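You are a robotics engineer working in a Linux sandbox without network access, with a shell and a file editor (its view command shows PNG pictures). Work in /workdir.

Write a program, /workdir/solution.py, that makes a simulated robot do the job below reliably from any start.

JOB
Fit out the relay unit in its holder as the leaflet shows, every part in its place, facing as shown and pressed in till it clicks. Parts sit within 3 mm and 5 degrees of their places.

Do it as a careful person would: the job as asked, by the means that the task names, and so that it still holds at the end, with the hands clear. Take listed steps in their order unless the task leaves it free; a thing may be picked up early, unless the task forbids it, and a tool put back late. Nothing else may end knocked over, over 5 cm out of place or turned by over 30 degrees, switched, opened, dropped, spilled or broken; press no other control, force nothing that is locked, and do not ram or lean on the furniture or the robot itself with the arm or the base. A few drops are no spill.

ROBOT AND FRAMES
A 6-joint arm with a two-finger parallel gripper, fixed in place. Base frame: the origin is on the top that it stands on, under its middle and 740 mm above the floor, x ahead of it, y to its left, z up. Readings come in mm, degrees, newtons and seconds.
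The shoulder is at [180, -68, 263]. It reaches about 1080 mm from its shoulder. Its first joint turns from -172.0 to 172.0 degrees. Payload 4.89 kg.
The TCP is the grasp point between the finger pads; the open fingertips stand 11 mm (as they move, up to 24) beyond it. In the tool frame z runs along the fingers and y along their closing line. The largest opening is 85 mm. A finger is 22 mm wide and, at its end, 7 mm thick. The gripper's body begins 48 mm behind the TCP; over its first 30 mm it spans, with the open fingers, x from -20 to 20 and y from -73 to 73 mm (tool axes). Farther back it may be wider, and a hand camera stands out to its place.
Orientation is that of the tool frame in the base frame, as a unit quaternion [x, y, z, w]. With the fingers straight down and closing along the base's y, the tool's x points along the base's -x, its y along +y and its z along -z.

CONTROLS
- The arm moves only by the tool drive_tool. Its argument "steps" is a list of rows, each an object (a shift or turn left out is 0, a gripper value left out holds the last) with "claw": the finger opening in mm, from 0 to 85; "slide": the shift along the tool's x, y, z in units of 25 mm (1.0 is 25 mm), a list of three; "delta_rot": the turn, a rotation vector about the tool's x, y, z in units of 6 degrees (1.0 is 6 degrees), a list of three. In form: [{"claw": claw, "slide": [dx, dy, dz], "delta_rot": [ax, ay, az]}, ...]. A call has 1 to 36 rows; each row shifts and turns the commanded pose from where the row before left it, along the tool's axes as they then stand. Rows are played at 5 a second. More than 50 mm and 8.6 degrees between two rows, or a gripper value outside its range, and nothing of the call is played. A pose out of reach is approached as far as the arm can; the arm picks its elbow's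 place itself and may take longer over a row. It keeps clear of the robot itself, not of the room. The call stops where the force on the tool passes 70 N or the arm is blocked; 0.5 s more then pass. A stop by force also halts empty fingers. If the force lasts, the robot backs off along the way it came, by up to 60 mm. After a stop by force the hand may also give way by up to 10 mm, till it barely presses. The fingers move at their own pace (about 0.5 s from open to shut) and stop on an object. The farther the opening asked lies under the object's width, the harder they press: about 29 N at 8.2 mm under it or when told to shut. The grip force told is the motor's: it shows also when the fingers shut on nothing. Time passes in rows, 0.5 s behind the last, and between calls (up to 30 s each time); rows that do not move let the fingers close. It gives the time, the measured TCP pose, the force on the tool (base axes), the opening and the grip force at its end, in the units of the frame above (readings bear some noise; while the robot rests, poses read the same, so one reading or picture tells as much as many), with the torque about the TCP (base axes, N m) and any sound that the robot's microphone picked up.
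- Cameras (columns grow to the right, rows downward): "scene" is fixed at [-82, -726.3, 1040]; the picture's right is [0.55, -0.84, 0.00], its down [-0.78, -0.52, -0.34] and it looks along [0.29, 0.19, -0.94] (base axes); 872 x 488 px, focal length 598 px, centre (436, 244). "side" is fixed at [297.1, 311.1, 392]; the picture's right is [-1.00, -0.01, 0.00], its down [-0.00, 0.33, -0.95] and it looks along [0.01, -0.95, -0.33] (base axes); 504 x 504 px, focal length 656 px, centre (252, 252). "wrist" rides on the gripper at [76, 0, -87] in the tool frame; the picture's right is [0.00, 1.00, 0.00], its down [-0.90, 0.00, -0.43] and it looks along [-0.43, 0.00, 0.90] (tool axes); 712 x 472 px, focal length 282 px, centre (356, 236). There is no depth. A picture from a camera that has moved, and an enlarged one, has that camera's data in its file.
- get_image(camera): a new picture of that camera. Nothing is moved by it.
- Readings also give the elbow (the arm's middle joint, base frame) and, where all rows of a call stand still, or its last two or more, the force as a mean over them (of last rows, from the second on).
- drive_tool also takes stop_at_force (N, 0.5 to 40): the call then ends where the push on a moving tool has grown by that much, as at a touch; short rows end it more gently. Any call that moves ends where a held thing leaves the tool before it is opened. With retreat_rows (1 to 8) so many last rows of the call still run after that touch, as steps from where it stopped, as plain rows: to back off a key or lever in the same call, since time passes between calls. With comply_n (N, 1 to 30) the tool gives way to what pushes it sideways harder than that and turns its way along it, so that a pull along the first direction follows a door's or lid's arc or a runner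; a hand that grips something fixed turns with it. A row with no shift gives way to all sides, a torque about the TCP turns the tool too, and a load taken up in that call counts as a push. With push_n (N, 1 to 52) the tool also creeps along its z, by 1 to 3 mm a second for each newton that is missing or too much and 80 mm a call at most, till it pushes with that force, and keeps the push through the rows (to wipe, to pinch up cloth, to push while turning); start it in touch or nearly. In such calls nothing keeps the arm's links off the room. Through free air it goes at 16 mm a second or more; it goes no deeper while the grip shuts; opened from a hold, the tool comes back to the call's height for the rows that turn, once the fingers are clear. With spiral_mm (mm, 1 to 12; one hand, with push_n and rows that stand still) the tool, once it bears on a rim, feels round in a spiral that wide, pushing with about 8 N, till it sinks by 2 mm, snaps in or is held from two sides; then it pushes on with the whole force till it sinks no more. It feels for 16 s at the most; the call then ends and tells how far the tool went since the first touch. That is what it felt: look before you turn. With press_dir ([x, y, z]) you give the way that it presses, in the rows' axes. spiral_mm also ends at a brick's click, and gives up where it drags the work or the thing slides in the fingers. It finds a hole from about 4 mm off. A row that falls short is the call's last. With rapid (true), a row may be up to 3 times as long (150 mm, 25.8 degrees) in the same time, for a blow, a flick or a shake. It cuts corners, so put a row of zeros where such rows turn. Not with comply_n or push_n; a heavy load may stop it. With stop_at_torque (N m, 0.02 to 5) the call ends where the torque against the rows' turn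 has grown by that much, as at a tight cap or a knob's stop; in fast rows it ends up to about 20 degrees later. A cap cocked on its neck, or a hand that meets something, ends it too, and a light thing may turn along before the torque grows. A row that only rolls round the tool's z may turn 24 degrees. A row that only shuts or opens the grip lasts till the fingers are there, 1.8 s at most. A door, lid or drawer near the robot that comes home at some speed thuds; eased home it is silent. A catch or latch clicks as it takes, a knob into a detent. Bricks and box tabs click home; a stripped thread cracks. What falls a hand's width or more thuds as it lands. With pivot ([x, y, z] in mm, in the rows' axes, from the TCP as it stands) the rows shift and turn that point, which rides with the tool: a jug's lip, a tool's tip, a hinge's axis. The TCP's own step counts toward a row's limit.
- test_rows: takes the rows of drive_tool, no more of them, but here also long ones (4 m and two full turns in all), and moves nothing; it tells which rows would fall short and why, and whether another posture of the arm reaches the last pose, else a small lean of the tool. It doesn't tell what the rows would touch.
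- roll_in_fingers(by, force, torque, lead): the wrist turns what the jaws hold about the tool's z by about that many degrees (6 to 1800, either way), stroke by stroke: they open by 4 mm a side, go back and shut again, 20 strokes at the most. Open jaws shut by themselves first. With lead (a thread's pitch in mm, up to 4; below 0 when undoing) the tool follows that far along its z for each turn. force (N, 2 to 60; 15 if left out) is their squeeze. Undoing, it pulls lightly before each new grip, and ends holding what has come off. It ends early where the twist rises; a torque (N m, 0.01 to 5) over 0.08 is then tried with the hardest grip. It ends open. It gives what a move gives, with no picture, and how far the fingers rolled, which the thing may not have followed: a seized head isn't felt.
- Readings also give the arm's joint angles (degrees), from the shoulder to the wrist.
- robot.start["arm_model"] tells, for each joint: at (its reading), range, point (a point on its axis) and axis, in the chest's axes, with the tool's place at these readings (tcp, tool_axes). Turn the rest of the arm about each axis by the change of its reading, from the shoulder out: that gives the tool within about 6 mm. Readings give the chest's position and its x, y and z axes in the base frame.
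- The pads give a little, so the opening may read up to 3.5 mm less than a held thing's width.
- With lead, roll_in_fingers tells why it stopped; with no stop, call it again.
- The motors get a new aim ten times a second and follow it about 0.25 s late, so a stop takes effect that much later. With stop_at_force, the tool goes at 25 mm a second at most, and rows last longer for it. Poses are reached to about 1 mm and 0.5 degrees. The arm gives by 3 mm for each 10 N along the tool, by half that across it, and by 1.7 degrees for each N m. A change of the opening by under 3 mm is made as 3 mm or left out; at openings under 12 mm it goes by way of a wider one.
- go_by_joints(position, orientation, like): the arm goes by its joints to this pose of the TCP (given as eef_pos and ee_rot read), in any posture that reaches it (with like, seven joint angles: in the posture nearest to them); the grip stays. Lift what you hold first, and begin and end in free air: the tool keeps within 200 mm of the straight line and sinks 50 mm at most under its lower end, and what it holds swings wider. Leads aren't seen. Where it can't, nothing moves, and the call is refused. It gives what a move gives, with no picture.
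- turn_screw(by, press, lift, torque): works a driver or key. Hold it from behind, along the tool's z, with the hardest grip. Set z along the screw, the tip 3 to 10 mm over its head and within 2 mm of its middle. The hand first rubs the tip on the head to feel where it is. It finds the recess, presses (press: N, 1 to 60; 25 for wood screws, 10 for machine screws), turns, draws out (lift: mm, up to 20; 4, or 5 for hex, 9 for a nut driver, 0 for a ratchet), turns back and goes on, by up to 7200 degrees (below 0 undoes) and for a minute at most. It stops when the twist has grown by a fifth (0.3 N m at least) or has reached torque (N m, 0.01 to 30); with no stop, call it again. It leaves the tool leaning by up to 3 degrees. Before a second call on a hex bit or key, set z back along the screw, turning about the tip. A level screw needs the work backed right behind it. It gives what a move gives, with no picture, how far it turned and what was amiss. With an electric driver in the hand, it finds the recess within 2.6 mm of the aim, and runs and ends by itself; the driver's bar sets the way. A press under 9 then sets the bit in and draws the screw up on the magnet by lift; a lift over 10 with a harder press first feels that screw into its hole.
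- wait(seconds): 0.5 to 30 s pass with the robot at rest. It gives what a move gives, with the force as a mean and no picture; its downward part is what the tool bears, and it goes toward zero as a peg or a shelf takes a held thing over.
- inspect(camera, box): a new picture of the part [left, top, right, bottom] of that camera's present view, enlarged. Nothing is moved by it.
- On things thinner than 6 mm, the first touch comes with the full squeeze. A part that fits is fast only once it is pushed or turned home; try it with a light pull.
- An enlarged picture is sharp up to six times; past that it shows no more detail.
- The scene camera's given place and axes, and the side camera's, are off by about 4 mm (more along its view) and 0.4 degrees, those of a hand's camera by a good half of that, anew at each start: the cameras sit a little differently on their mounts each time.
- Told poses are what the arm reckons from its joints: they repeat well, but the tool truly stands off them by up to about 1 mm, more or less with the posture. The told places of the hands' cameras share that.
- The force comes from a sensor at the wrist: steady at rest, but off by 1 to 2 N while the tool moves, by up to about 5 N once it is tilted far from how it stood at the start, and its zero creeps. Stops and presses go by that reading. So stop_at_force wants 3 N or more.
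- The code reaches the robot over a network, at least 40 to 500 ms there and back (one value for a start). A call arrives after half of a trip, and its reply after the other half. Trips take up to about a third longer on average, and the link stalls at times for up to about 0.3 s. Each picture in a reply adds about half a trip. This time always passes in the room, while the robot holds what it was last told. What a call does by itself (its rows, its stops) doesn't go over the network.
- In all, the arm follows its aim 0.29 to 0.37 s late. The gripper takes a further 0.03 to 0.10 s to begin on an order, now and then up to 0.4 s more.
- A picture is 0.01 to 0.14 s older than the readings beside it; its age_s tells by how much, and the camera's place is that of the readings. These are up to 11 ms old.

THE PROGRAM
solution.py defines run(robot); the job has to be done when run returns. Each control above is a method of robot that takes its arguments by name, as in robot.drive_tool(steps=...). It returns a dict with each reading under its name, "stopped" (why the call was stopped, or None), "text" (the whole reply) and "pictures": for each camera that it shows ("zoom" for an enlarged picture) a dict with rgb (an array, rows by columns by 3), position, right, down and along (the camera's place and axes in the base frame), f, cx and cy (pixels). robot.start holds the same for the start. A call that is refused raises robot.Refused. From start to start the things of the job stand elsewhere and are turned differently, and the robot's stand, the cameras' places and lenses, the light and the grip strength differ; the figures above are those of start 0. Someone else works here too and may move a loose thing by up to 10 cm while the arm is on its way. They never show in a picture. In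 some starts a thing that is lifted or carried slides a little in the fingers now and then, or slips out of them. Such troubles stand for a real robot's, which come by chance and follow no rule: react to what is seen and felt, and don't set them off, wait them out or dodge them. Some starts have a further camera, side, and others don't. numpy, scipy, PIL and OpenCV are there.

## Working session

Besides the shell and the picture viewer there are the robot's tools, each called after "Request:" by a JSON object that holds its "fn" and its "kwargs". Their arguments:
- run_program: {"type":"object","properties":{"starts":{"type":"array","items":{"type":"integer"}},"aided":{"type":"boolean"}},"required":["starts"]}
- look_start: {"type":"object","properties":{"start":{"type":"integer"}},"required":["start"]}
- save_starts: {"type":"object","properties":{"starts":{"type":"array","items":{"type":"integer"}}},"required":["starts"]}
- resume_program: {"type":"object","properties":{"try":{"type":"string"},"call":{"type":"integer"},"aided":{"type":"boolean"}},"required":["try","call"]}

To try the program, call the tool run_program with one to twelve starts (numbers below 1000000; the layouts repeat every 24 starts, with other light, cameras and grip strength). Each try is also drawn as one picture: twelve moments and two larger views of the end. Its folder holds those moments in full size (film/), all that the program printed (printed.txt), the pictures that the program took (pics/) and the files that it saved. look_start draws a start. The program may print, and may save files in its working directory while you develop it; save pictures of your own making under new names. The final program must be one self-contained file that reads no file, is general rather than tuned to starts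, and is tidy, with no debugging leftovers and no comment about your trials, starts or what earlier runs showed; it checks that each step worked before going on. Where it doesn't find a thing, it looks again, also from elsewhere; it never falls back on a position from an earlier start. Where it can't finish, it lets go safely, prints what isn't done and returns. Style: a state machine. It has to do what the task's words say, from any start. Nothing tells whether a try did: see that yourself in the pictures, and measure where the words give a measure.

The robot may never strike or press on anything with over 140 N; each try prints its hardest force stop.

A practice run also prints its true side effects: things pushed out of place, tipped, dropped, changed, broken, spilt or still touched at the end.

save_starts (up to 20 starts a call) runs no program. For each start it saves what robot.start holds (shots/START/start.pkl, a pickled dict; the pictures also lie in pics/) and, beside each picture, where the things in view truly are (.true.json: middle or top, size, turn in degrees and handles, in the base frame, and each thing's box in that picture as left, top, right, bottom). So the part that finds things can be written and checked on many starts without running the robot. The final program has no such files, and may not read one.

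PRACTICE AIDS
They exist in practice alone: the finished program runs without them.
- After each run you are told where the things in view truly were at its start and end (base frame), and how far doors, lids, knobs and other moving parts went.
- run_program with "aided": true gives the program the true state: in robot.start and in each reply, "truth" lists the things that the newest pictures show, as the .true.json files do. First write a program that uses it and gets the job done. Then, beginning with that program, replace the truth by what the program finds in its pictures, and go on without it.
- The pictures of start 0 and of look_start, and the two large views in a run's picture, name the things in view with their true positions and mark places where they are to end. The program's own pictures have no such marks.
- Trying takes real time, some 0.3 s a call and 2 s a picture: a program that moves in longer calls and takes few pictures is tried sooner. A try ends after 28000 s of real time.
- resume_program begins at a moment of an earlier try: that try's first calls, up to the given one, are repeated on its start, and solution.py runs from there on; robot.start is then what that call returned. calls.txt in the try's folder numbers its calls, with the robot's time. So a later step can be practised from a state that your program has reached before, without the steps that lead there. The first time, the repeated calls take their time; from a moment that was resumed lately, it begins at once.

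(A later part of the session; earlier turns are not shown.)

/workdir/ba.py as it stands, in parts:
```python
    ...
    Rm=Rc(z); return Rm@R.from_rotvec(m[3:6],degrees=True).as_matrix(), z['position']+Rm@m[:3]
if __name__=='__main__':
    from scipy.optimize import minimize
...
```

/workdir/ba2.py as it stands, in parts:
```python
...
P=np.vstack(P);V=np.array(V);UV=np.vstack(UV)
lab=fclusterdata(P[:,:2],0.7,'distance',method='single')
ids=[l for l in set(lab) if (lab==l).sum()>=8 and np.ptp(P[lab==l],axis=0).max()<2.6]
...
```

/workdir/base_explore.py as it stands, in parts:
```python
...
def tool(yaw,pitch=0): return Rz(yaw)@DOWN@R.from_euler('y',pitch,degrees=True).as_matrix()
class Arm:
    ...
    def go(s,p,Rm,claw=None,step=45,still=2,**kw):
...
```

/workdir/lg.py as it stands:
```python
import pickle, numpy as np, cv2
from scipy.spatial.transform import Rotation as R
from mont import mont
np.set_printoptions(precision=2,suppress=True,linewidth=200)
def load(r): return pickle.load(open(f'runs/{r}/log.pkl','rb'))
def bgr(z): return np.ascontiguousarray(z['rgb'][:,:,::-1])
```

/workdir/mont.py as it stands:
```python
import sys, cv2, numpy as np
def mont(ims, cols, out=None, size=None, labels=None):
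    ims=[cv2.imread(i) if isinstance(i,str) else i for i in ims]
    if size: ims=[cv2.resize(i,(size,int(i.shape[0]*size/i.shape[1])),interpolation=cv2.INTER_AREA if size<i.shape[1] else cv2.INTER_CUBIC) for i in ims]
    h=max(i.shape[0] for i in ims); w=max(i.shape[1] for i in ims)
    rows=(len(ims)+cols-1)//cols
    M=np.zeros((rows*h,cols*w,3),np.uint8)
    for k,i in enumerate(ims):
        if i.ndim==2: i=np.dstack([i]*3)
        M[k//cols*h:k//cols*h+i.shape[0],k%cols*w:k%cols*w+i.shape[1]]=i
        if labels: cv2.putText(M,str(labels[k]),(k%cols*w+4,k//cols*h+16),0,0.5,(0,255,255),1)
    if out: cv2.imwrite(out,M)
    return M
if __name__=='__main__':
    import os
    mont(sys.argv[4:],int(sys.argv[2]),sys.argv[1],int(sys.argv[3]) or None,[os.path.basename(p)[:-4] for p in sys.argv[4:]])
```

```bash
cd /workdir; grep -E "^go|reach" runs/008_start0/printed.txt | cut -c1-100 | head -32; python3 -c "
from lg import *
L=load('008_start0')
def sheet(names,out,cols=6,crop=120,size=330):
    S=[(i,z) for n in names for i,z in enumerate(L) if z['tag'][0]==n]
    mont([bgr(z)[:,crop:712-crop] for i,z in S],cols,out,size,labels=[i for i,z in S])
sheet(['relayO','fuse','fuseY','term'],'v/a.png')
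sheet(['supply','proc','sink','buzzer'],'v/b.png')
sheet(['guard'],'v/c.png',3,0,660)
"

```

```text
go [ 250 -550  200] err [-453.  -195.6   59.2] [0.   0.   0.11] F [0.2, 0.0, -0.1] op 85.3 0.0 None 
out of reach, approached as far as the arm can: row 1 (row 1: the arm would meet the robot's body; s
go [ 271.5 -550.   139.3] err [-474.55 -195.6   120.03] [0.   0.   0.11] F [-0.2, -0.2, 0.0] op 85.3
out of reach, approached as far as the arm can: row 1 (row 1: the arm would meet the robot's body; s
go [ 323.  -550.   128.3] err [-525.15 -194.8   130.49] [  0.03 -25.5    0.11] F [0.0, -0.2, -0.4] o
out of reach, approached as far as the arm can: row 1 (row 1: the arm would meet the robot's body; s
go [ 273.  -545.   148.6] err [-475.3  -199.85  110.17] [ 0.    0.   90.11] F [-0.1, -0.3, -0.2] op 
out of reach, approached as far as the arm can: row 1 (row 1: the arm would meet the robot's body; s
go [ 255.6 -550.   147.6] err [-457.93 -194.9   111.24] [  15.68    0.02 -179.2 ] F [-0.2, -0.3, -0.
out of reach, approached as far as the arm can: row 1 (row 1: the arm would meet the robot's body; s
go [ 273.  -511.8  142.9] err [-475.3  -233.07  115.85] [11.77 11.79 89.55] F [0.0, 0.0, -0.1] op 85
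out of reach, approached as far as the arm can: row 1 (row 1: the arm would meet the robot's body; s
go [ 240.6 -550.   134.8] err [-442.94 -194.9   124.  ] [-0.01 15.    0.11] F [0.0, -0.3, -0.2] op 8
out of reach, approached as far as the arm can: row 1 (row 1: the arm would meet the robot's body; s
go [ 250 -550  200] err [-452.3 -194.8   58.8] [0.   0.   0.11] F [-0.1, 0.0, -0.1] op 85.3 0.1 None
out of reach, approached as far as the arm can: row 1 (row 1: the arm would meet the robot's body; s
go [ 246.7 -301.6  130.3] err [-448.96 -443.17  128.52] [ 0.    0.   14.11] F [-0.3, -0.3, 0.2] op 8
out of reach, approached as far as the arm can: row 1 (row 1: the arm would meet the robot's body; s
go [ 314.  -316.9  130.3] err [-516.32 -427.91  128.52] [0.   0.   6.11] F [-0.3, -0.1, 0.0] op 85.3
out of reach, approached as far as the arm can: row 1 (row 1: the arm would meet the robot's body; s
go [ 323.6 -286.7  140.8] err [-525.93 -458.17  118.01] [ 0.    0.   18.11] F [0.0, -0.1, 0.0] op 85
out of reach, approached as far as the arm can: row 1 (row 1: the arm would meet the robot's body; s
go [-202.3 -744.9  140. ] err [ 0.3 -0.6  0.4] [0. 0. 0.] F [-0.1, 0.0, 0.2] op 85.3 0.2 None t 14.8
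go [ 251.9 -810.7  100.4] err [ 0.09 -0.31 -0.62] [-0.25  0.2  -0.18] F [0.1, 0.1, 0.1] op 85.3 0.1 
go [ 251.9 -810.7  140. ] err [ 0.19 -0.11 -0.7 ] [-0.25  0.2  -0.18] F [-0.3, 0.2, -0.5] op 85.3 0.
go [ 261.9 -859.7  100.4] err [ 0.49 -0.01 -1.02] [-0.25  0.2  -0.18] F [0.2, 0.1, 0.5] op 85.3 0.1 
go [ 302.6 -770.8  100.4] err [ 0.46 -0.25 -0.72] [-0.04  0.23 -0.19] F [-0.1, -0.4, -0.1] op 85.3 0
go [ 360.1 -775.9  100.4] err [ 0.14 -0.43 -1.22] [0.11 0.23 0.13] F [0.2, -0.7, 0.1] op 85.3 0.0 No
go [ 374.6 -845.7  100.4] err [ 0.18  0.09 -1.52] [ 0.06  0.36 -0.2 ] F [0.6, 0.6, 0.2] op 85.3 0.1 
go [ 405.1 -744.9  100.4] err [ 0.01 -0.18 -1.32] [-0.05  0.22 -0.1 ] F [-0.2, -0.4, -0.7] op 85.3 0
go [ 426.9 -839.7  100.4] err [-0.31 -0.81 -0.92] [0.19 0.37 0.17] F [-0.3, -0.2, 0.2] op 85.3 0.1 N
go [ 426.9 -839.7  140. ] err [ 0.19 -0.51 -1.  ] [0.08 0.35 0.17] F [0.5, 0.0, -0.4] op 85.3 0.0 No
```

View /workdir/v/a.png

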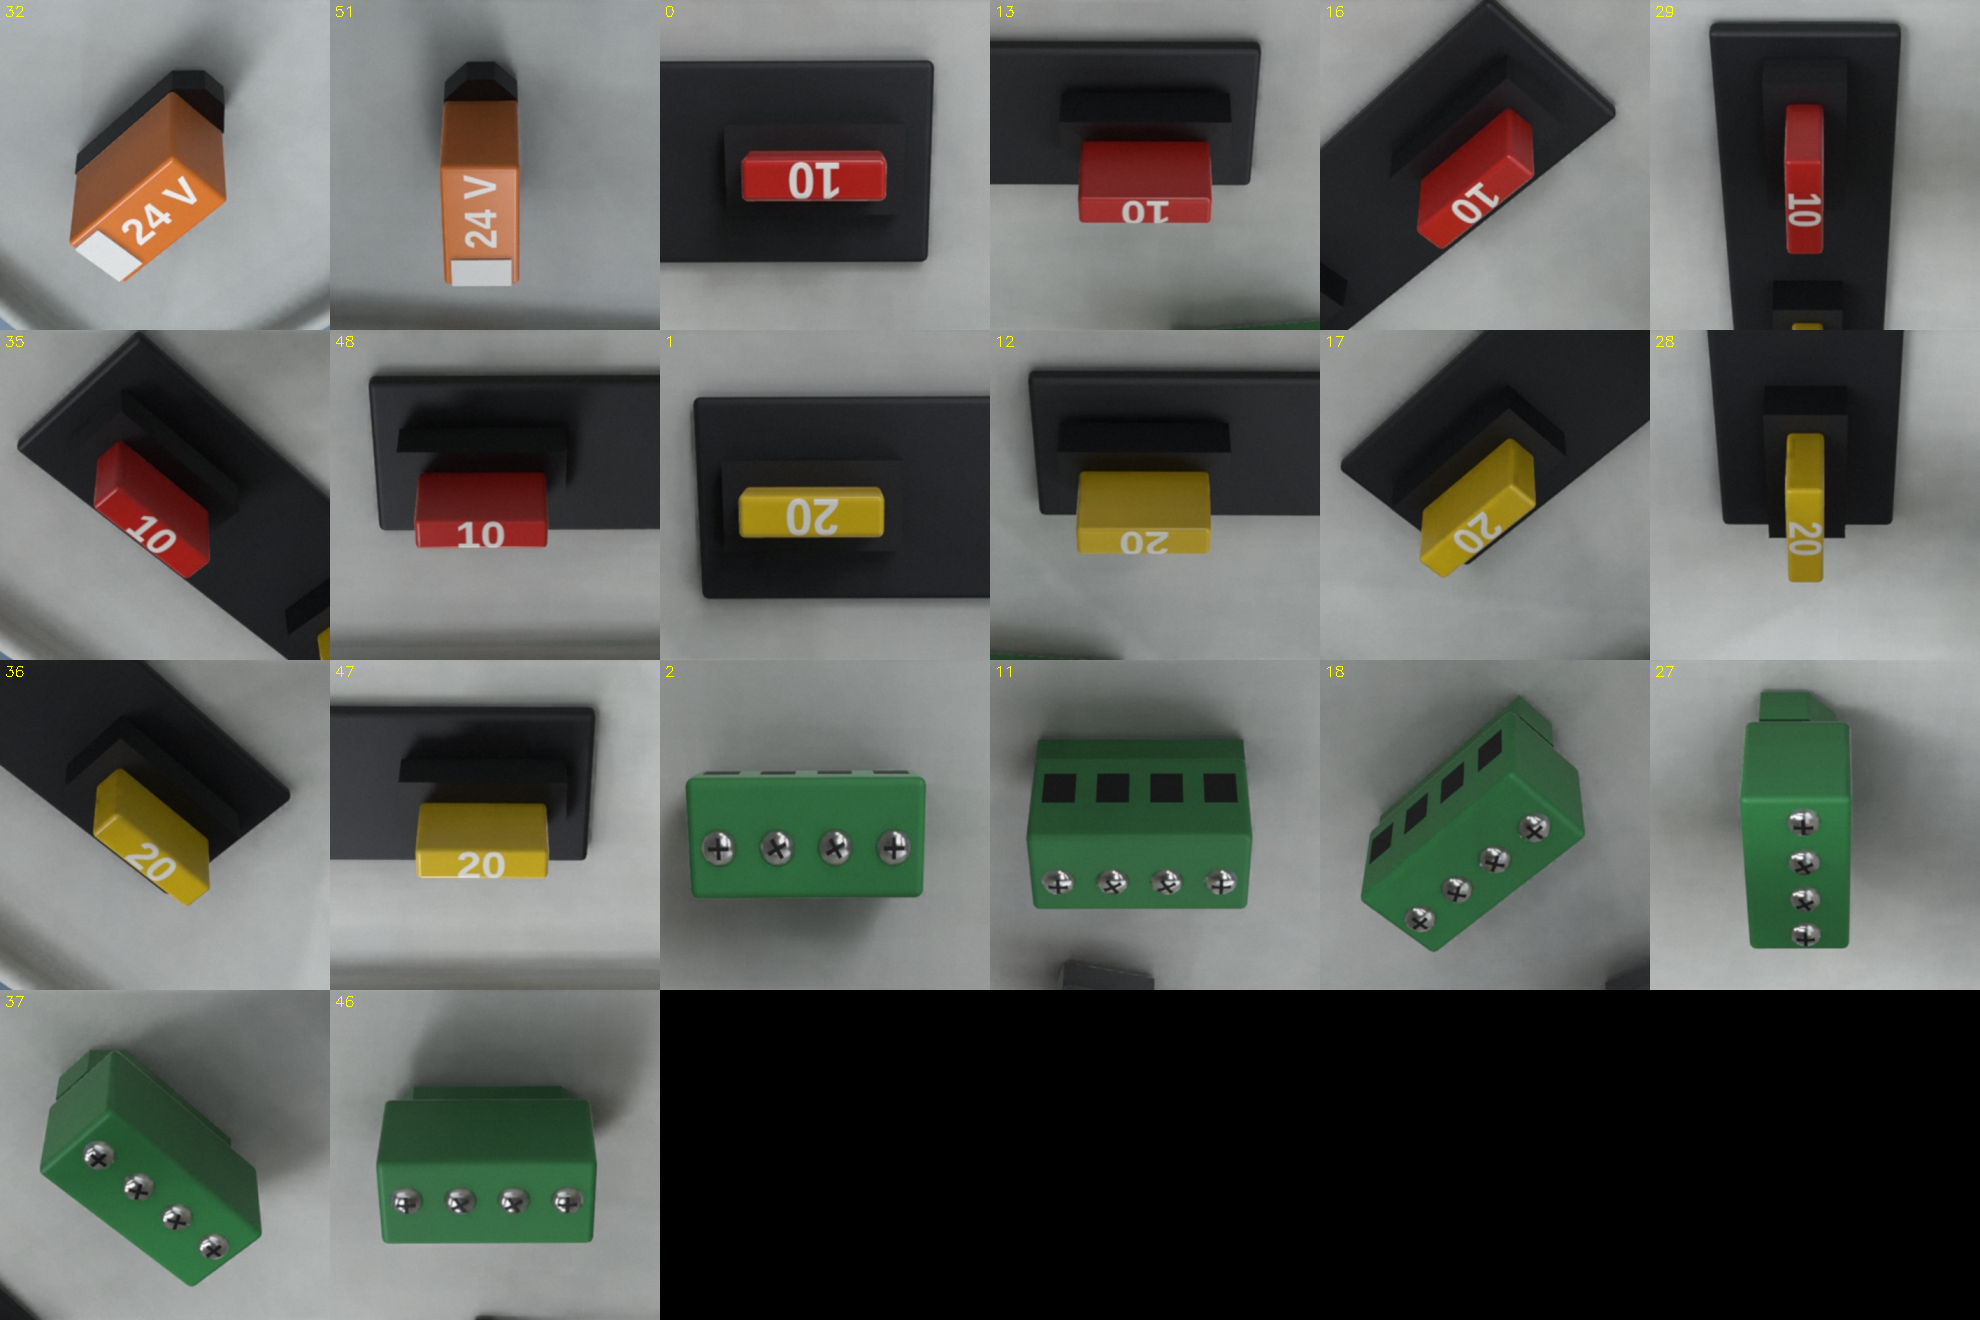

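View /workdir/v/b.png

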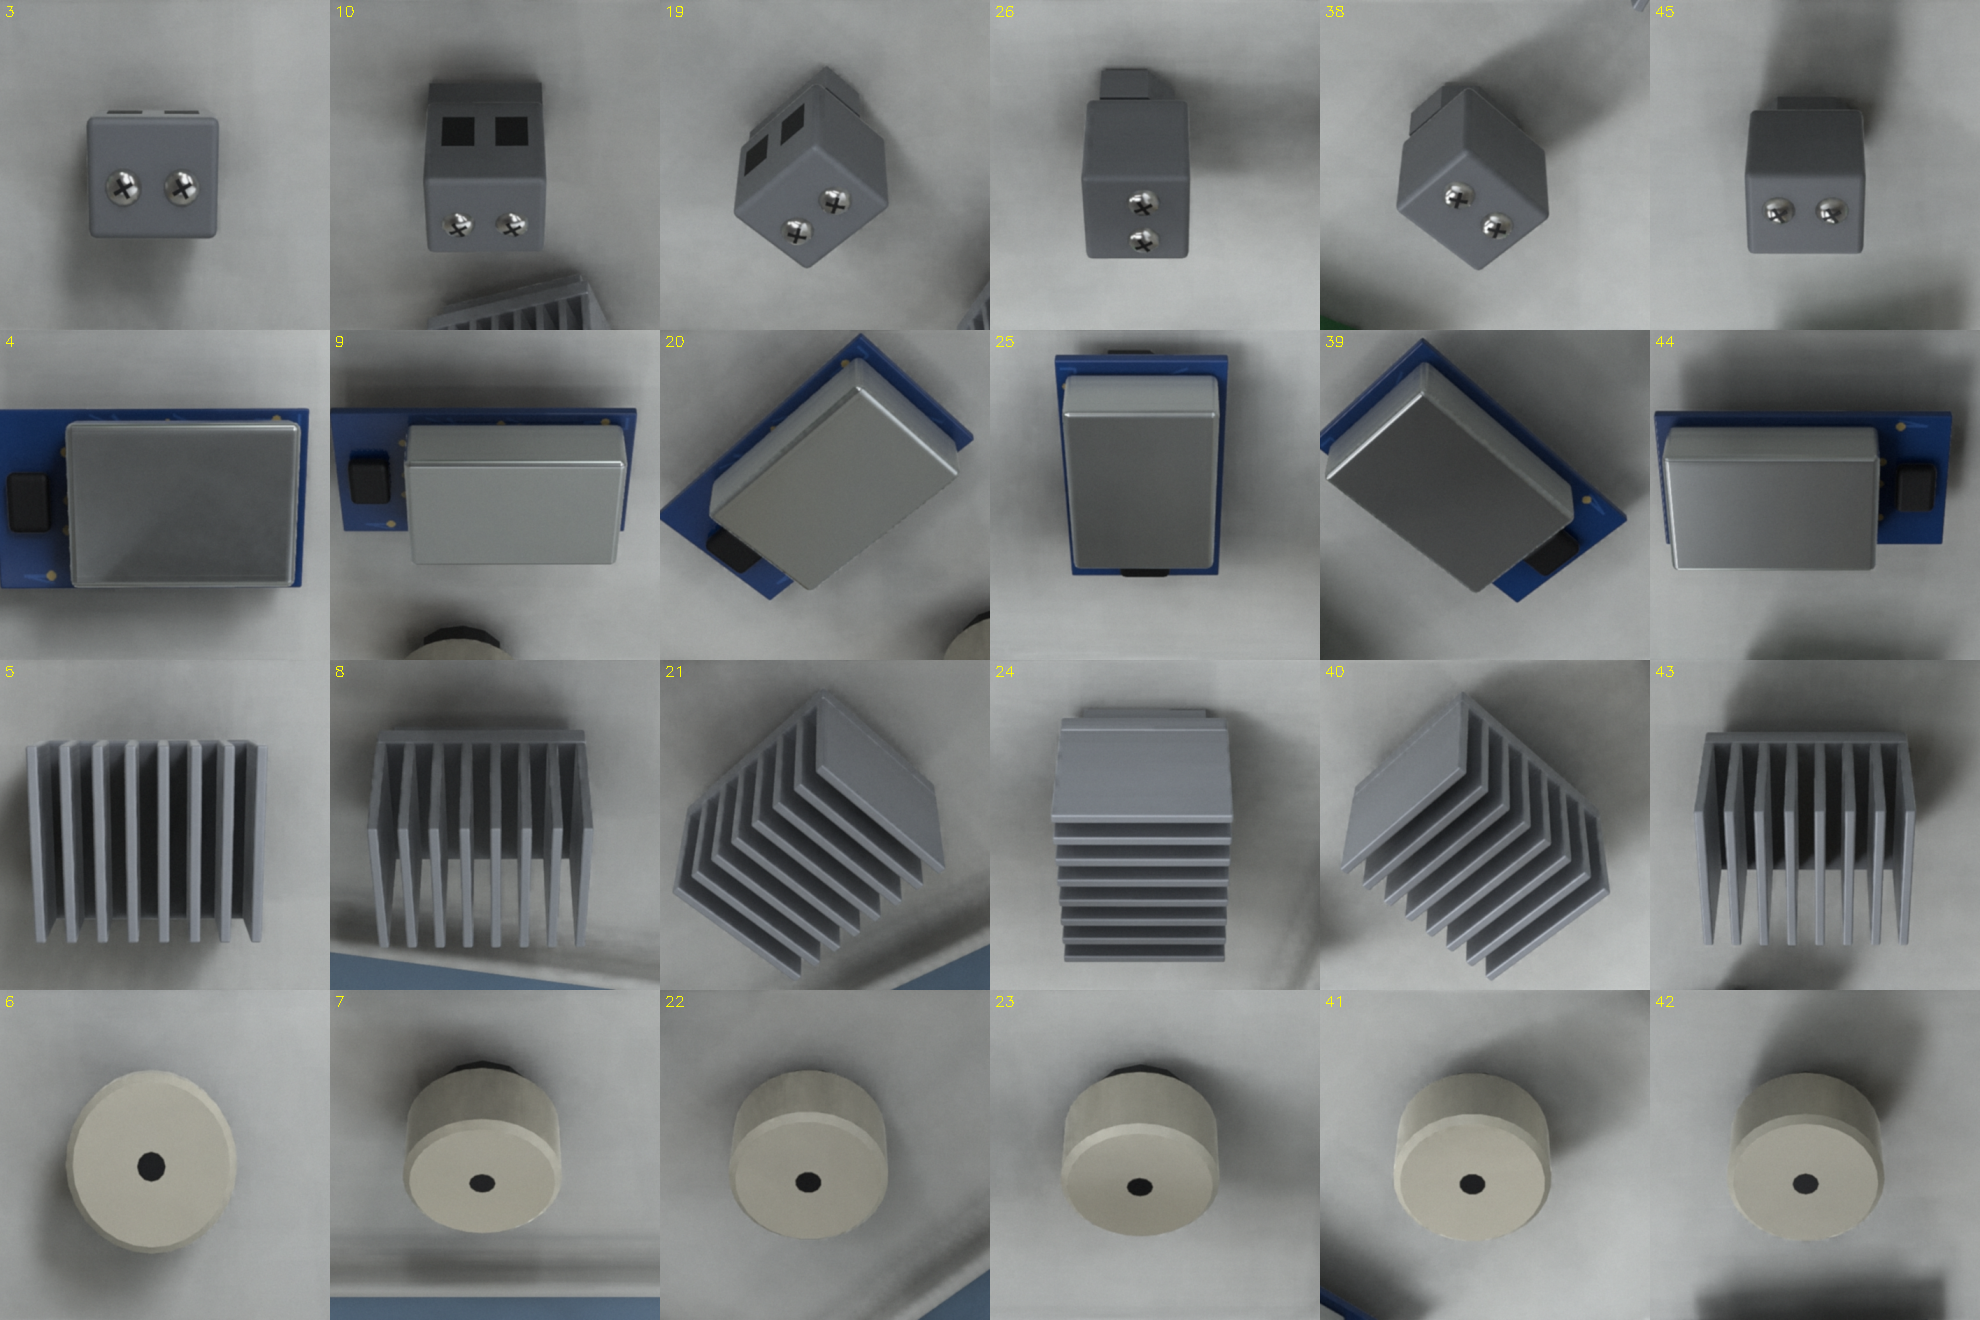

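View /workdir/v/c.png

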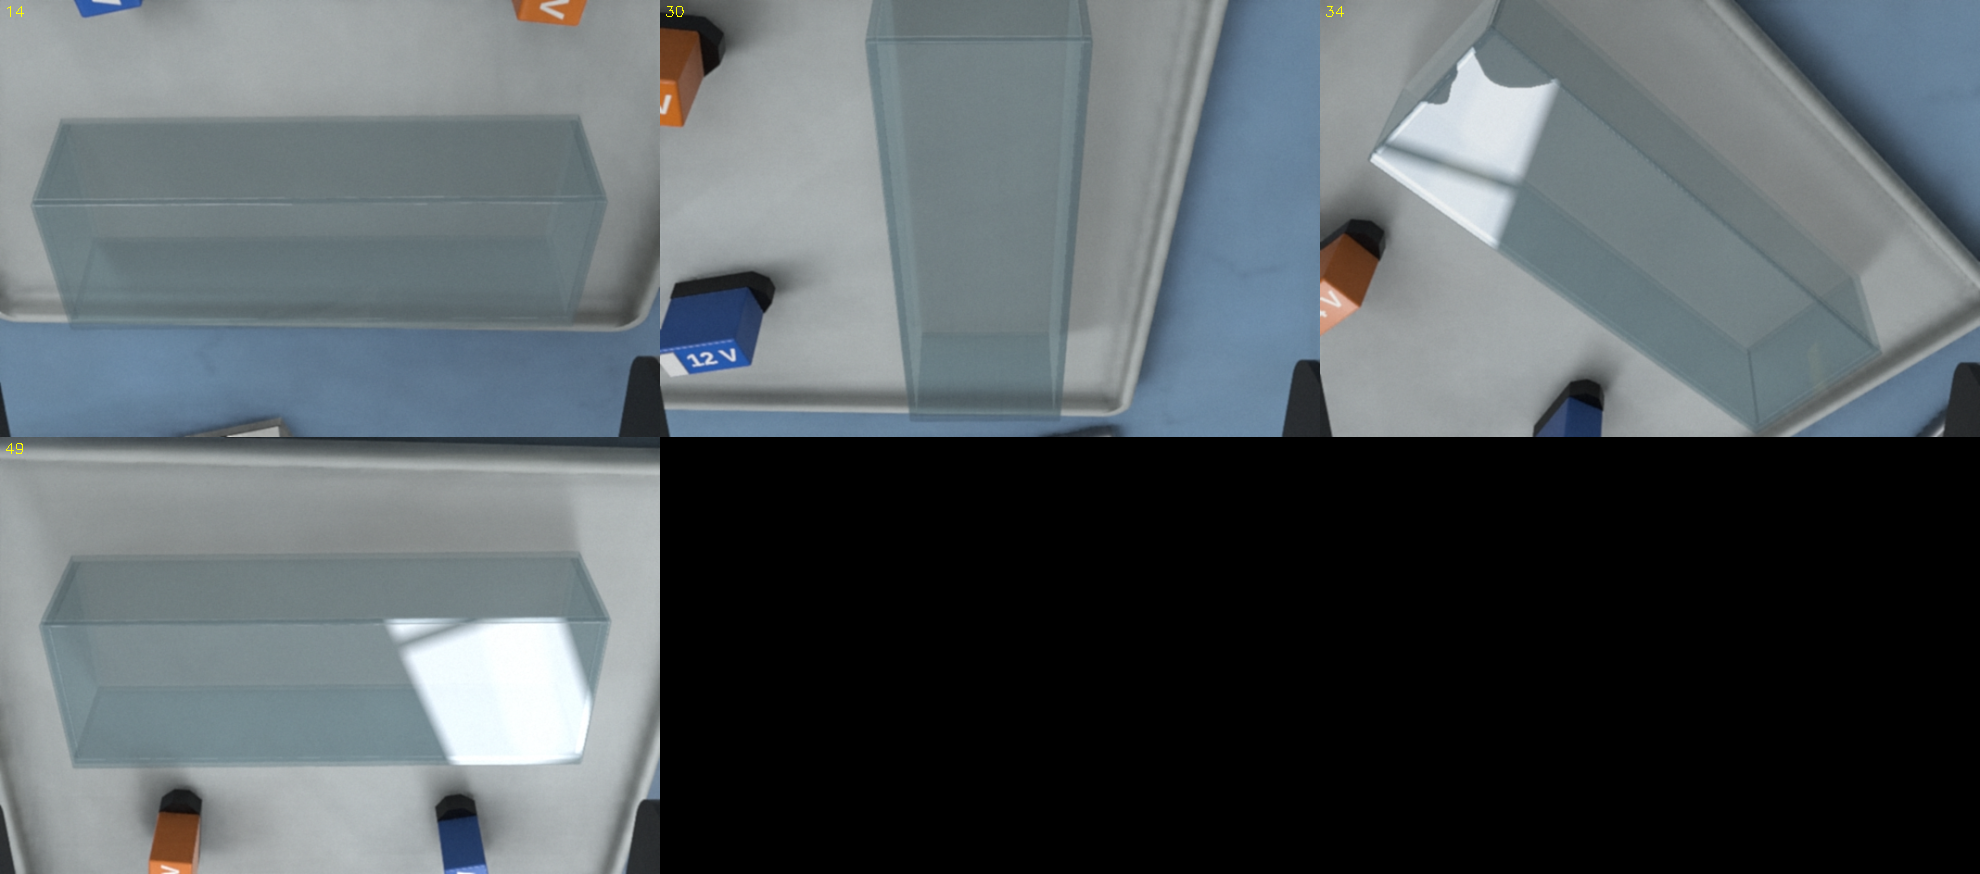

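```bash
cd /workdir; sed -n 1,16p runs/008_start0/printed.txt | cut -c1-400; grep -n -B9 "robot's body" runs/008_start0/printed.txt | grep -E "go |body|joint a|eef" | tail -40 | cut -c1-260; grep -E "^go" runs/008_start0/printed.txt | cut -c1-90 | sed -n 20,70p
```

```text
go [ 250 -550  200] err [-453.  -195.6   59.2] [0.   0.   0.11] F [0.2, 0.0, -0.1] op 85.3 0.0 None t 1.1 real 1.3
t: 1.1
eef_pos: [-203.0, -745.6, 259.2]
ee_rot: [-0.001, 1.0, 0.0, 0.0]
force: [0.2, 0.0, -0.1]
wrist_torque: [-0.02, 0.03, 0.0]
opening: 85.3
gripper_force: 0.0
joint angles: [-119.2, 43.6, 0.0, 56.6, 100.3, 90.0, -119.3]
elbow: [-77.0, -259.0, 571.2]
out of reach, approached as far as the arm can: row 1 (row 1: the arm would meet the robot's body; short by 37.0 mm and 0.0 degrees)
joints allow a turn about the tool's z of: [290.0, -50.0]
chest position: [0.0, 0.1, 263.1]
chest axes: [[1.0, 0.0, 0.0], [0.0, 1.0, 0.0], [0.0, 0.0, 1.0]]
go [ 271.5 -550.   139.3] err [-474.55 -195.6   120.03] [0.   0.   0.11] F [-0.2, -0.2, 0.0] op 85.3 0.0 None t 2.2 real 1.3
t: 2.2
39:out of reach, approached as far as the arm can: row 1 (row 1: the arm would meet the robot's body; short by 43.0 mm and 2.0 degrees)
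45-eef_pos: [-202.3, -744.8, 258.8]
51-joint angles: [-119.2, 43.5, 0.0, 56.8, 100.4, 90.0, -119.2]
53:out of reach, approached as far as the arm can: row 1 (row 1: the arm would meet the robot's body; short by 44.0 mm and 8.0 degrees)
59-eef_pos: [-202.3, -744.9, 258.8]
65-joint angles: [-119.2, 43.5, 0.0, 56.8, 100.4, 90.0, -119.2]
67:out of reach, approached as far as the arm can: row 1 (row 1: the arm would meet the robot's body; short by 21.0 mm and 8.0 degrees)
73-eef_pos: [-202.3, -744.9, 258.8]
79-joint angles: [-119.2, 43.5, 0.0, 56.8, 100.4, 90.0, -119.2]
81:out of reach, approached as far as the arm can: row 1 (row 1: the arm would meet the robot's body; short by 39.0 mm and 7.0 degrees)
87-eef_pos: [-202.3, -744.9, 258.8]
93-joint angles: [-119.2, 43.5, 0.0, 56.8, 100.4, 90.0, -119.2]
95:out of reach, approached as far as the arm can: row 1 (row 1: the arm would meet the robot's body; short by 42.0 mm and 1.0 degrees)
101-eef_pos: [-202.3, -744.8, 258.8]
107-joint angles: [-119.2, 43.5, 0.0, 56.8, 100.4, 90.0, -119.2]
109:out of reach, approached as far as the arm can: row 1 (row 1: the arm would meet the robot's body; short by 41.0 mm and 0.0 degrees)
115-eef_pos: [-202.3, -744.8, 258.8]
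121-joint angles: [-119.2, 43.5, 0.0, 56.8, 100.4, 90.0, -119.2]
123:out of reach, approached as far as the arm can: row 1 (row 1: the arm would meet the robot's body; short by 43.0 mm and 1.0 degrees)
129-eef_pos: [-202.3, -744.8, 258.8]
135-joint angles: [-119.2, 43.5, 0.0, 56.8, 100.4, 90.0, -119.2]
137:out of reach, approached as far as the arm can: row 1 (row 1: the arm would meet the robot's body; short by 43.0 mm and 0.0 degrees)
143-eef_pos: [-202.3, -744.9, 258.8]
149-joint angles: [-119.2, 43.5, 0.0, 56.8, 100.4, 90.0, -119.2]
151:out of reach, approached as far as the arm can: row 1 (row 1: the arm would meet the robot's body; short by 44.0 mm and 1.0 degrees)
178-eef_pos: [162.2, -282.9, 102.8]
184-joint angles: [-113.6, -7.1, 0.0, 159.1, 148.7, 72.5, -101.3]
186:out of reach, approached as far as the arm can: row 2 (row 2: the arm would meet the robot's body; short by 9.0 mm and 1.0 degrees)
193-eef_pos: [166.6, -277.9, 131.7]
199-joint angles: [-111.2, -17.8, 0.0, 158.8, 142.0, 74.2, -85.7]
201:out of reach, approached as far as the arm can: row 3 (row 3: the arm would meet the robot's body; short by 6.0 mm and 7.0 degrees)
207-eef_pos: [168.9, -278.2, 130.6]
213-joint angles: [-110.3, -17.4, 0.0, 159.1, 143.5, 74.5, -83.9]
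215:out of reach, approached as far as the arm can: row 1 (row 1: the arm would meet the robot's body; short by 17.0 mm and 6.0 degrees)
221-eef_pos: [169.0, -278.4, 130.6]
227-joint angles: [-110.3, -17.3, 0.0, 159.1, 143.6, 74.5, -83.9]
229:out of reach, approached as far as the arm can: row 1 (row 1: the arm would meet the robot's body; short by 26.0 mm and 6.0 degrees)
256-eef_pos: [247.1, -265.5, 104.2]
262-joint angles: [-73.6, 5.9, 0.0, 159.2, 181.4, 97.0, 23.4]
264:out of reach, approached as far as the arm can: row 1 (row 1: the arm would meet the robot's body; short by 16.0 mm and 2.0 degrees)
go [ 426.9 -839.7  100.4] err [-0.31 -0.81 -0.92] [0.19 0.37 0.17] F [-0.3, -0.2, 0.2] op 
go [ 426.9 -839.7  140. ] err [ 0.19 -0.51 -1.  ] [0.08 0.35 0.17] F [0.5, 0.0, -0.4] op 8
go [ 351.  -855.8   82.1] err [ 0.19 -0.48 -0.49] [-0.03 -0.06 -0.03] F [0.7, -0.4, -0.3] 
go [ 334.2 -776.5   82.1] err [ 0.2  -0.12 -0.89] [-0.05 -0.01 -0.05] F [0.4, -0.3, -0.2] 
go [ 300.4 -868.4   82.1] err [ 0.29 -0.72 -0.59] [0.16 0.22 0.15] F [0.8, 0.4, -0.4] op 8
go [ 282.7 -781.3   82.1] err [ 0.25 -0.52 -0.79] [ 0.11 -0.07 -0.27] F [0.5, -1.1, -0.3] 
go [ 229.7 -797.3   82.1] err [ 0.18 -0.71 -0.59] [-0.11 -0.01 -0.19] F [0.5, -0.1, -0.3] 
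go [ 186.  -875.8   82.1] err [ 0.49 -0.38 -1.29] [-0.08  0.05  0.2 ] F [1.1, 0.0, -0.5] o
go [ 176.  -826.8   82.1] err [ 0.19 -0.48 -0.59] [-0.08  0.05  0.2 ] F [-0.2, -0.7, -0.3]
go [ 176.  -826.8  140. ] err [ 0.19 -0.78 -1.1 ] [-0.08  0.05  0.2 ] F [0.5, -0.1, -1.0] 
go [ 289.2 -275.6  127.6] err [-0.03 -0.55 -1.42] [-0.02  0.18 -0.06] F [1.0, -1.3, 0.1] o
go [ 289.2 -275.6  140. ] err [ 0.17 -0.75 -1.4 ] [-0.02  0.18 -0.06] F [0.8, -0.6, -0.5] 
go [ 219.2 -306.9  103.9] err [ 0.13 -0.18 -1.55] [ 0.   -0.09  0.08] F [0.9, -0.2, -0.3] 
go [ 154.1 -278.6  103.9] err [ 8.08 -4.35 -1.05] [-0.16  0.19  1.19] F [1.0, -0.7, 0.2] o
go [ 162.2 -282.9  140. ] err [ 0.3  0.4 -0.6] [-0.01 -0.11  0.  ] F [0.7, -0.4, -0.6] op 
go [ 178.2 -265.1  108.5] err [-11.64 -12.8   23.25] [-3.72 -4.48 33.56] F [0.3, -1.1, 0.1
go [ 241.2 -290.2  108.5] err [-72.29  12.04  22.15] [-3.64 -4.33 24.72] F [0.2, -1.1, -0.
go [ 326.  -254.7  134.9] err [-156.96  -23.73   -4.28] [-4.11 -3.96 36.71] F [-0.1, -0.8,
go [ 169.  -278.4  140. ] err [-0.1  0.1 -0.1] [0. 0. 0.] F [0.5, -0.8, -0.5] op 85.3 0.0 
go [ 186.2 -817.9   84. ] err [ 1.29  1.04 -0.53] [ 0.41 -0.17 -0.08] F [0.3, -0.7, -0.5] 
go [ 186.2 -817.9  140. ] err [ 1.19  0.44 -0.7 ] [ 0.33 -0.03 -0.1 ] F [-0.1, -0.4, -0.5]
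go [ 196.2 -866.9   84. ] err [ 1.49  0.94 -1.23] [ 0.4  -0.17  0.02] F [-0.3, -0.4, 0.0] 
go [ 238.6 -787.1   84. ] err [ 1.02  0.67 -0.33] [ 0.18 -0.14  0.1 ] F [0.2, -0.4, -0.4] 
go [ 294.  -773.9   84. ] err [ 1.21  0.5  -0.63] [ 0.1  -0.2   0.11] F [-0.6, -0.5, 0.1] 
go [ 309.8 -858.6   84. ] err [ 1.61  0.54 -0.63] [0.24 0.01 0.14] F [0.3, -0.4, -0.4] op 
go [ 342.3 -765.7   84. ] err [ 0.58  0.77 -0.73] [ 0.08 -0.04  0.19] F [-0.4, -0.5, -0.7]
go [ 361.2 -846.9   84. ] err [ 0.79  1.04 -0.53] [0.2  0.02 0.14] F [0.4, -0.3, -0.2] op 
go [ 361.2 -846.9  140. ] err [ 1.49  0.24 -0.4 ] [0.2  0.02 0.14] F [0.2, -0.9, -1.1] op 
go [ 365.2 -834.    82.1] err [ 1.32  0.41 -0.49] [-0.14 -0.23  0.11] F [0.5, -1.7, -0.2] 
go [ 343.5 -752.2   82.1] err [1.18 0.8  0.21] [0.18 0.06 0.14] F [0.1, -1.7, -0.1] op 85.
go [ 312.6 -845.4   82.1] err [ 1.38  1.41 -0.59] [ 0.08 -0.07  0.13] F [0.6, -1.1, -0.1] 
go [ 299.7 -761.7   82.1] err [1.38 0.75 0.11] [ 0.11 -0.18  0.05] F [0.2, -1.5, 0.3] op 8
go [ 240.7 -773.7   82.1] err [ 1.29  0.62 -0.79] [0.13 0.06 0.04] F [0.5, -0.8, 0.0] op 8
go [ 200.2 -854.    82.1] err [ 1.12  0.81 -1.09] [0.23 0.07 0.24] F [0.3, -1.0, -0.5] op 
go [ 190.2 -805.    82.1] err [ 1.22  0.51 -0.59] [0.23 0.07 0.24] F [0.5, -1.7, -0.2] op 
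go [ 190.2 -805.   140. ] err [ 1.22  0.31 -0.5 ] [0.23 0.07 0.24] F [-0.2, -1.3, -0.5] op
go [ 364.4 -237.2  127.6] err [-0.15  1.43  0.68] [-0.12  0.    0.21] F [0.2, -1.6, 0.2] o
go [ 364.4 -237.2  140. ] err [0.25 1.03 0.7 ] [ 0.04 -0.02  0.21] F [-0.1, -1.4, -0.4] op
go [ 262.1 -272.2  103.9] err [0.12 1.17 0.35] [ 0.3  -0.22  0.04] F [0.5, -1.7, 0.0] op 8
go [ 201.4 -250.1  103.9] err [ 45.65 -15.38   0.35] [ 0.28 -0.24  5.99] F [0.6, -1.6, 0.3
go [ 247.1 -265.5  140. ] err [ 0.1 -0.5  0. ] [ 0.16 -0.01 -0.  ] F [-0.2, -1.4, -0.4] op
go [ 214.9 -274.2  108.5] err [-0.1  -0.76  0.25] [-0.19 -0.05 -0.01] F [-0.2, 0.0, 0.4] o
go [ 278.8 -294.2  108.5] err [ 0.04 -0.11  0.05] [-0.27  0.13  0.06] F [-0.9, -0.4, -0.5]
go [ 385.3 -274.   134.9] err [-0.03  0.36  0.02] [-0.1   0.12  0.04] F [0.0, -0.4, -0.6] 
go [ 385.3 -274.   140. ] err [0.07 0.26 0.  ] [-0.1   0.12  0.04] F [0.3, -0.5, 0.0] op 8
go [ 199.1 -815.2   84. ] err [ 1.04 -0.59  2.57] [-0.27 -0.09  0.01] F [-0.1, 0.1, -0.2] 
go [ 199.1 -815.2  140. ] err [ 1.14 -0.39  2.1 ] [-0.27 -0.09  0.01] F [0.4, -0.3, -0.7] 
go [ 209.1 -864.2   84. ] err [ 0.74 -0.29  2.07] [-0.27 -0.09  0.01] F [0.5, -0.6, 0.4] o
go [ 250.9 -782.6   84. ] err [ 1.27 -0.32  1.57] [-0.1   0.15  0.23] F [-0.8, -1.5, 0.1] 
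go [ 307.1 -773.    84. ] err [ 0.8  -0.11  1.67] [-0.02  0.08  0.01] F [-0.2, 0.1, 0.3] o
go [ 322.4 -854.8   84. ] err [ 0.54 -0.51  1.77] [-0.12 -0.01  0.31] F [-0.2, -0.4, -0.3]
```

```bash
cd /workdir; cat > t4.py <<'EOF'
from lg import *
L,X,m=pickle.load(open('ba.pkl','rb'))
def rect(z,h,u0,u1,v0,v1,s,O=(273,-600)):
    U,V=np.meshgrid(np.arange(u0,u1,1/s),np.arange(v1,v0,-1/s))
    P=np.dstack([O[0]+V,O[1]-U,np.full_like(U,h)])
    d=(P-z['pos'])@z['Rm']
    mx=(d[...,0]/d[...,2]*z['f']+z['cx']-.5).astype(np.float32); my=(d[...,1]/d[...,2]*z['f']+z['cy']-.5).astype(np.float32)
    return cv2.remap(bgr(z),mx,my,cv2.INTER_CUBIC), (mx>0)&(mx<711)&(my>0)&(my<471)
if __name__=='__main__':
    s=8
    acc=0;w=0
    for i in range(11,17):
        im,ok=rect(L[i],26.5,-120,120,-75,75,s); acc=acc+im*ok[...,None].astype(float); w=w+ok
    im0,_=rect(L[1],26.5,-120,120,-75,75,s)
    im=np.where(w[...,None]>0,acc/np.maximum(w,1)[...,None],im0).astype(np.uint8)
    for u in range(-120,121,10):
        cv2.line(im,((u+120)*s,0),((u+120)*s,1200),(0,255,255) if u%50==0 else (90,120,120),1); cv2.putText(im,str(u),((u+120)*s+2,12),0,.45,(0,0,255),1)
    for v in range(-70,71,10):
        cv2.line(im,(0,(75-v)*s),(1920,(75-v)*s),(0,255,255) if v%50==0 else (90,120,120),1); cv2.putText(im,str(v),(2,(75-v)*s-2),0,.45,(0,0,255),1)
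    cv2.imwrite('v/a.png',im)
    P=X[X[:,2]>20.6]; P=np.c_[-600-P[:,1],P[:,0]-273]
    from scipy.cluster.hierarchy import fclusterdata
    lab=fclusterdata(P,19,'distance',method='single')
    for l in set(lab): print(P[lab==l].mean(0),(lab==l).sum(),np.ptp(P[lab==l],axis=0))
    # nominal mount
    A=[];b=[]
    for z in L: A.append(np.c_[z['R'],np.eye(3)]); b.append(z['position']-z['p'])
    x=np.linalg.lstsq(np.vstack(A),np.concatenate(b),rcond=None)[0]; print(x,np.std(np.vstack(A)@x-np.concatenate(b)))
    print(np.mean([R.from_matrix(z['R'].T@np.c_[z['right'],z['down'],z['along']]).as_matrix() for z in L],0).round(4).tolist())
EOF
python3 t4.py
cat base_explore.py > solution.py; cat >> solution.py <<'EOF'
def run(robot):
    a=Arm(robot)
    a.go([300,-400,150],tool(0))
    def test(p,Rm):
        cp,cR=a.cp,a.cR
        rows=a.rows([p[0],p[1],p[2]+90],Rm)+a.rows(p,Rm,15)
        a.cp,a.cR=cp,cR
        o=robot.test_rows(steps=rows[:36]); return o
    o=test([161,-231,40],tool(0)); print(o)
    for x,y,t in ((161,-231,-93),(192,-183,-118),(169,-220,-107),(186,-200,-112),(149,-276,-82),(147,-252,-86),(159,-309,-91),(222,-203,-120),(215,-235,-81)):
        for yaw,sg in ((0,1),(-180,-1),(-90,1)):
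            for lean in (0,10,20,30,40):
                Rm=tool(t+90+yaw,sg*lean); p=np.array([x,y,22.])-Rm[:,2]*24
                o=test(p,Rm); print(x,y,yaw,sg*lean,o['text'].replace('\n',' | ')[:230])
EOF
```

```text
[-20.04 -46.15] 4 [15.49  4.12]
[-80.06  36.14] 4 [ 6.4  10.87]
[-48.07  36.16] 4 [ 6.41 10.89]
[-16.06  36.15] 4 [ 6.38 10.9 ]
[15.92 36.17] 4 [ 6.41 10.88]
[-67.29 -46.15] 2 [0.02 4.09]
[-64.05 -10.13] 4 [18.01  3.74]
[75.91 36.61] 4 [13.01  6.77]
[83.26 -8.33] 3 [8.02 6.04]
[ 59.93 -46.13] 4 [8.5  4.14]
[ 75.67   0.06 -86.94   1.03  -0.07  -0.05] 0.14911232138402383
[[-0.001, -0.9024, -0.4308], [1.0, -0.0009, -0.0004], [0.0, -0.4308, 0.9024]]
```

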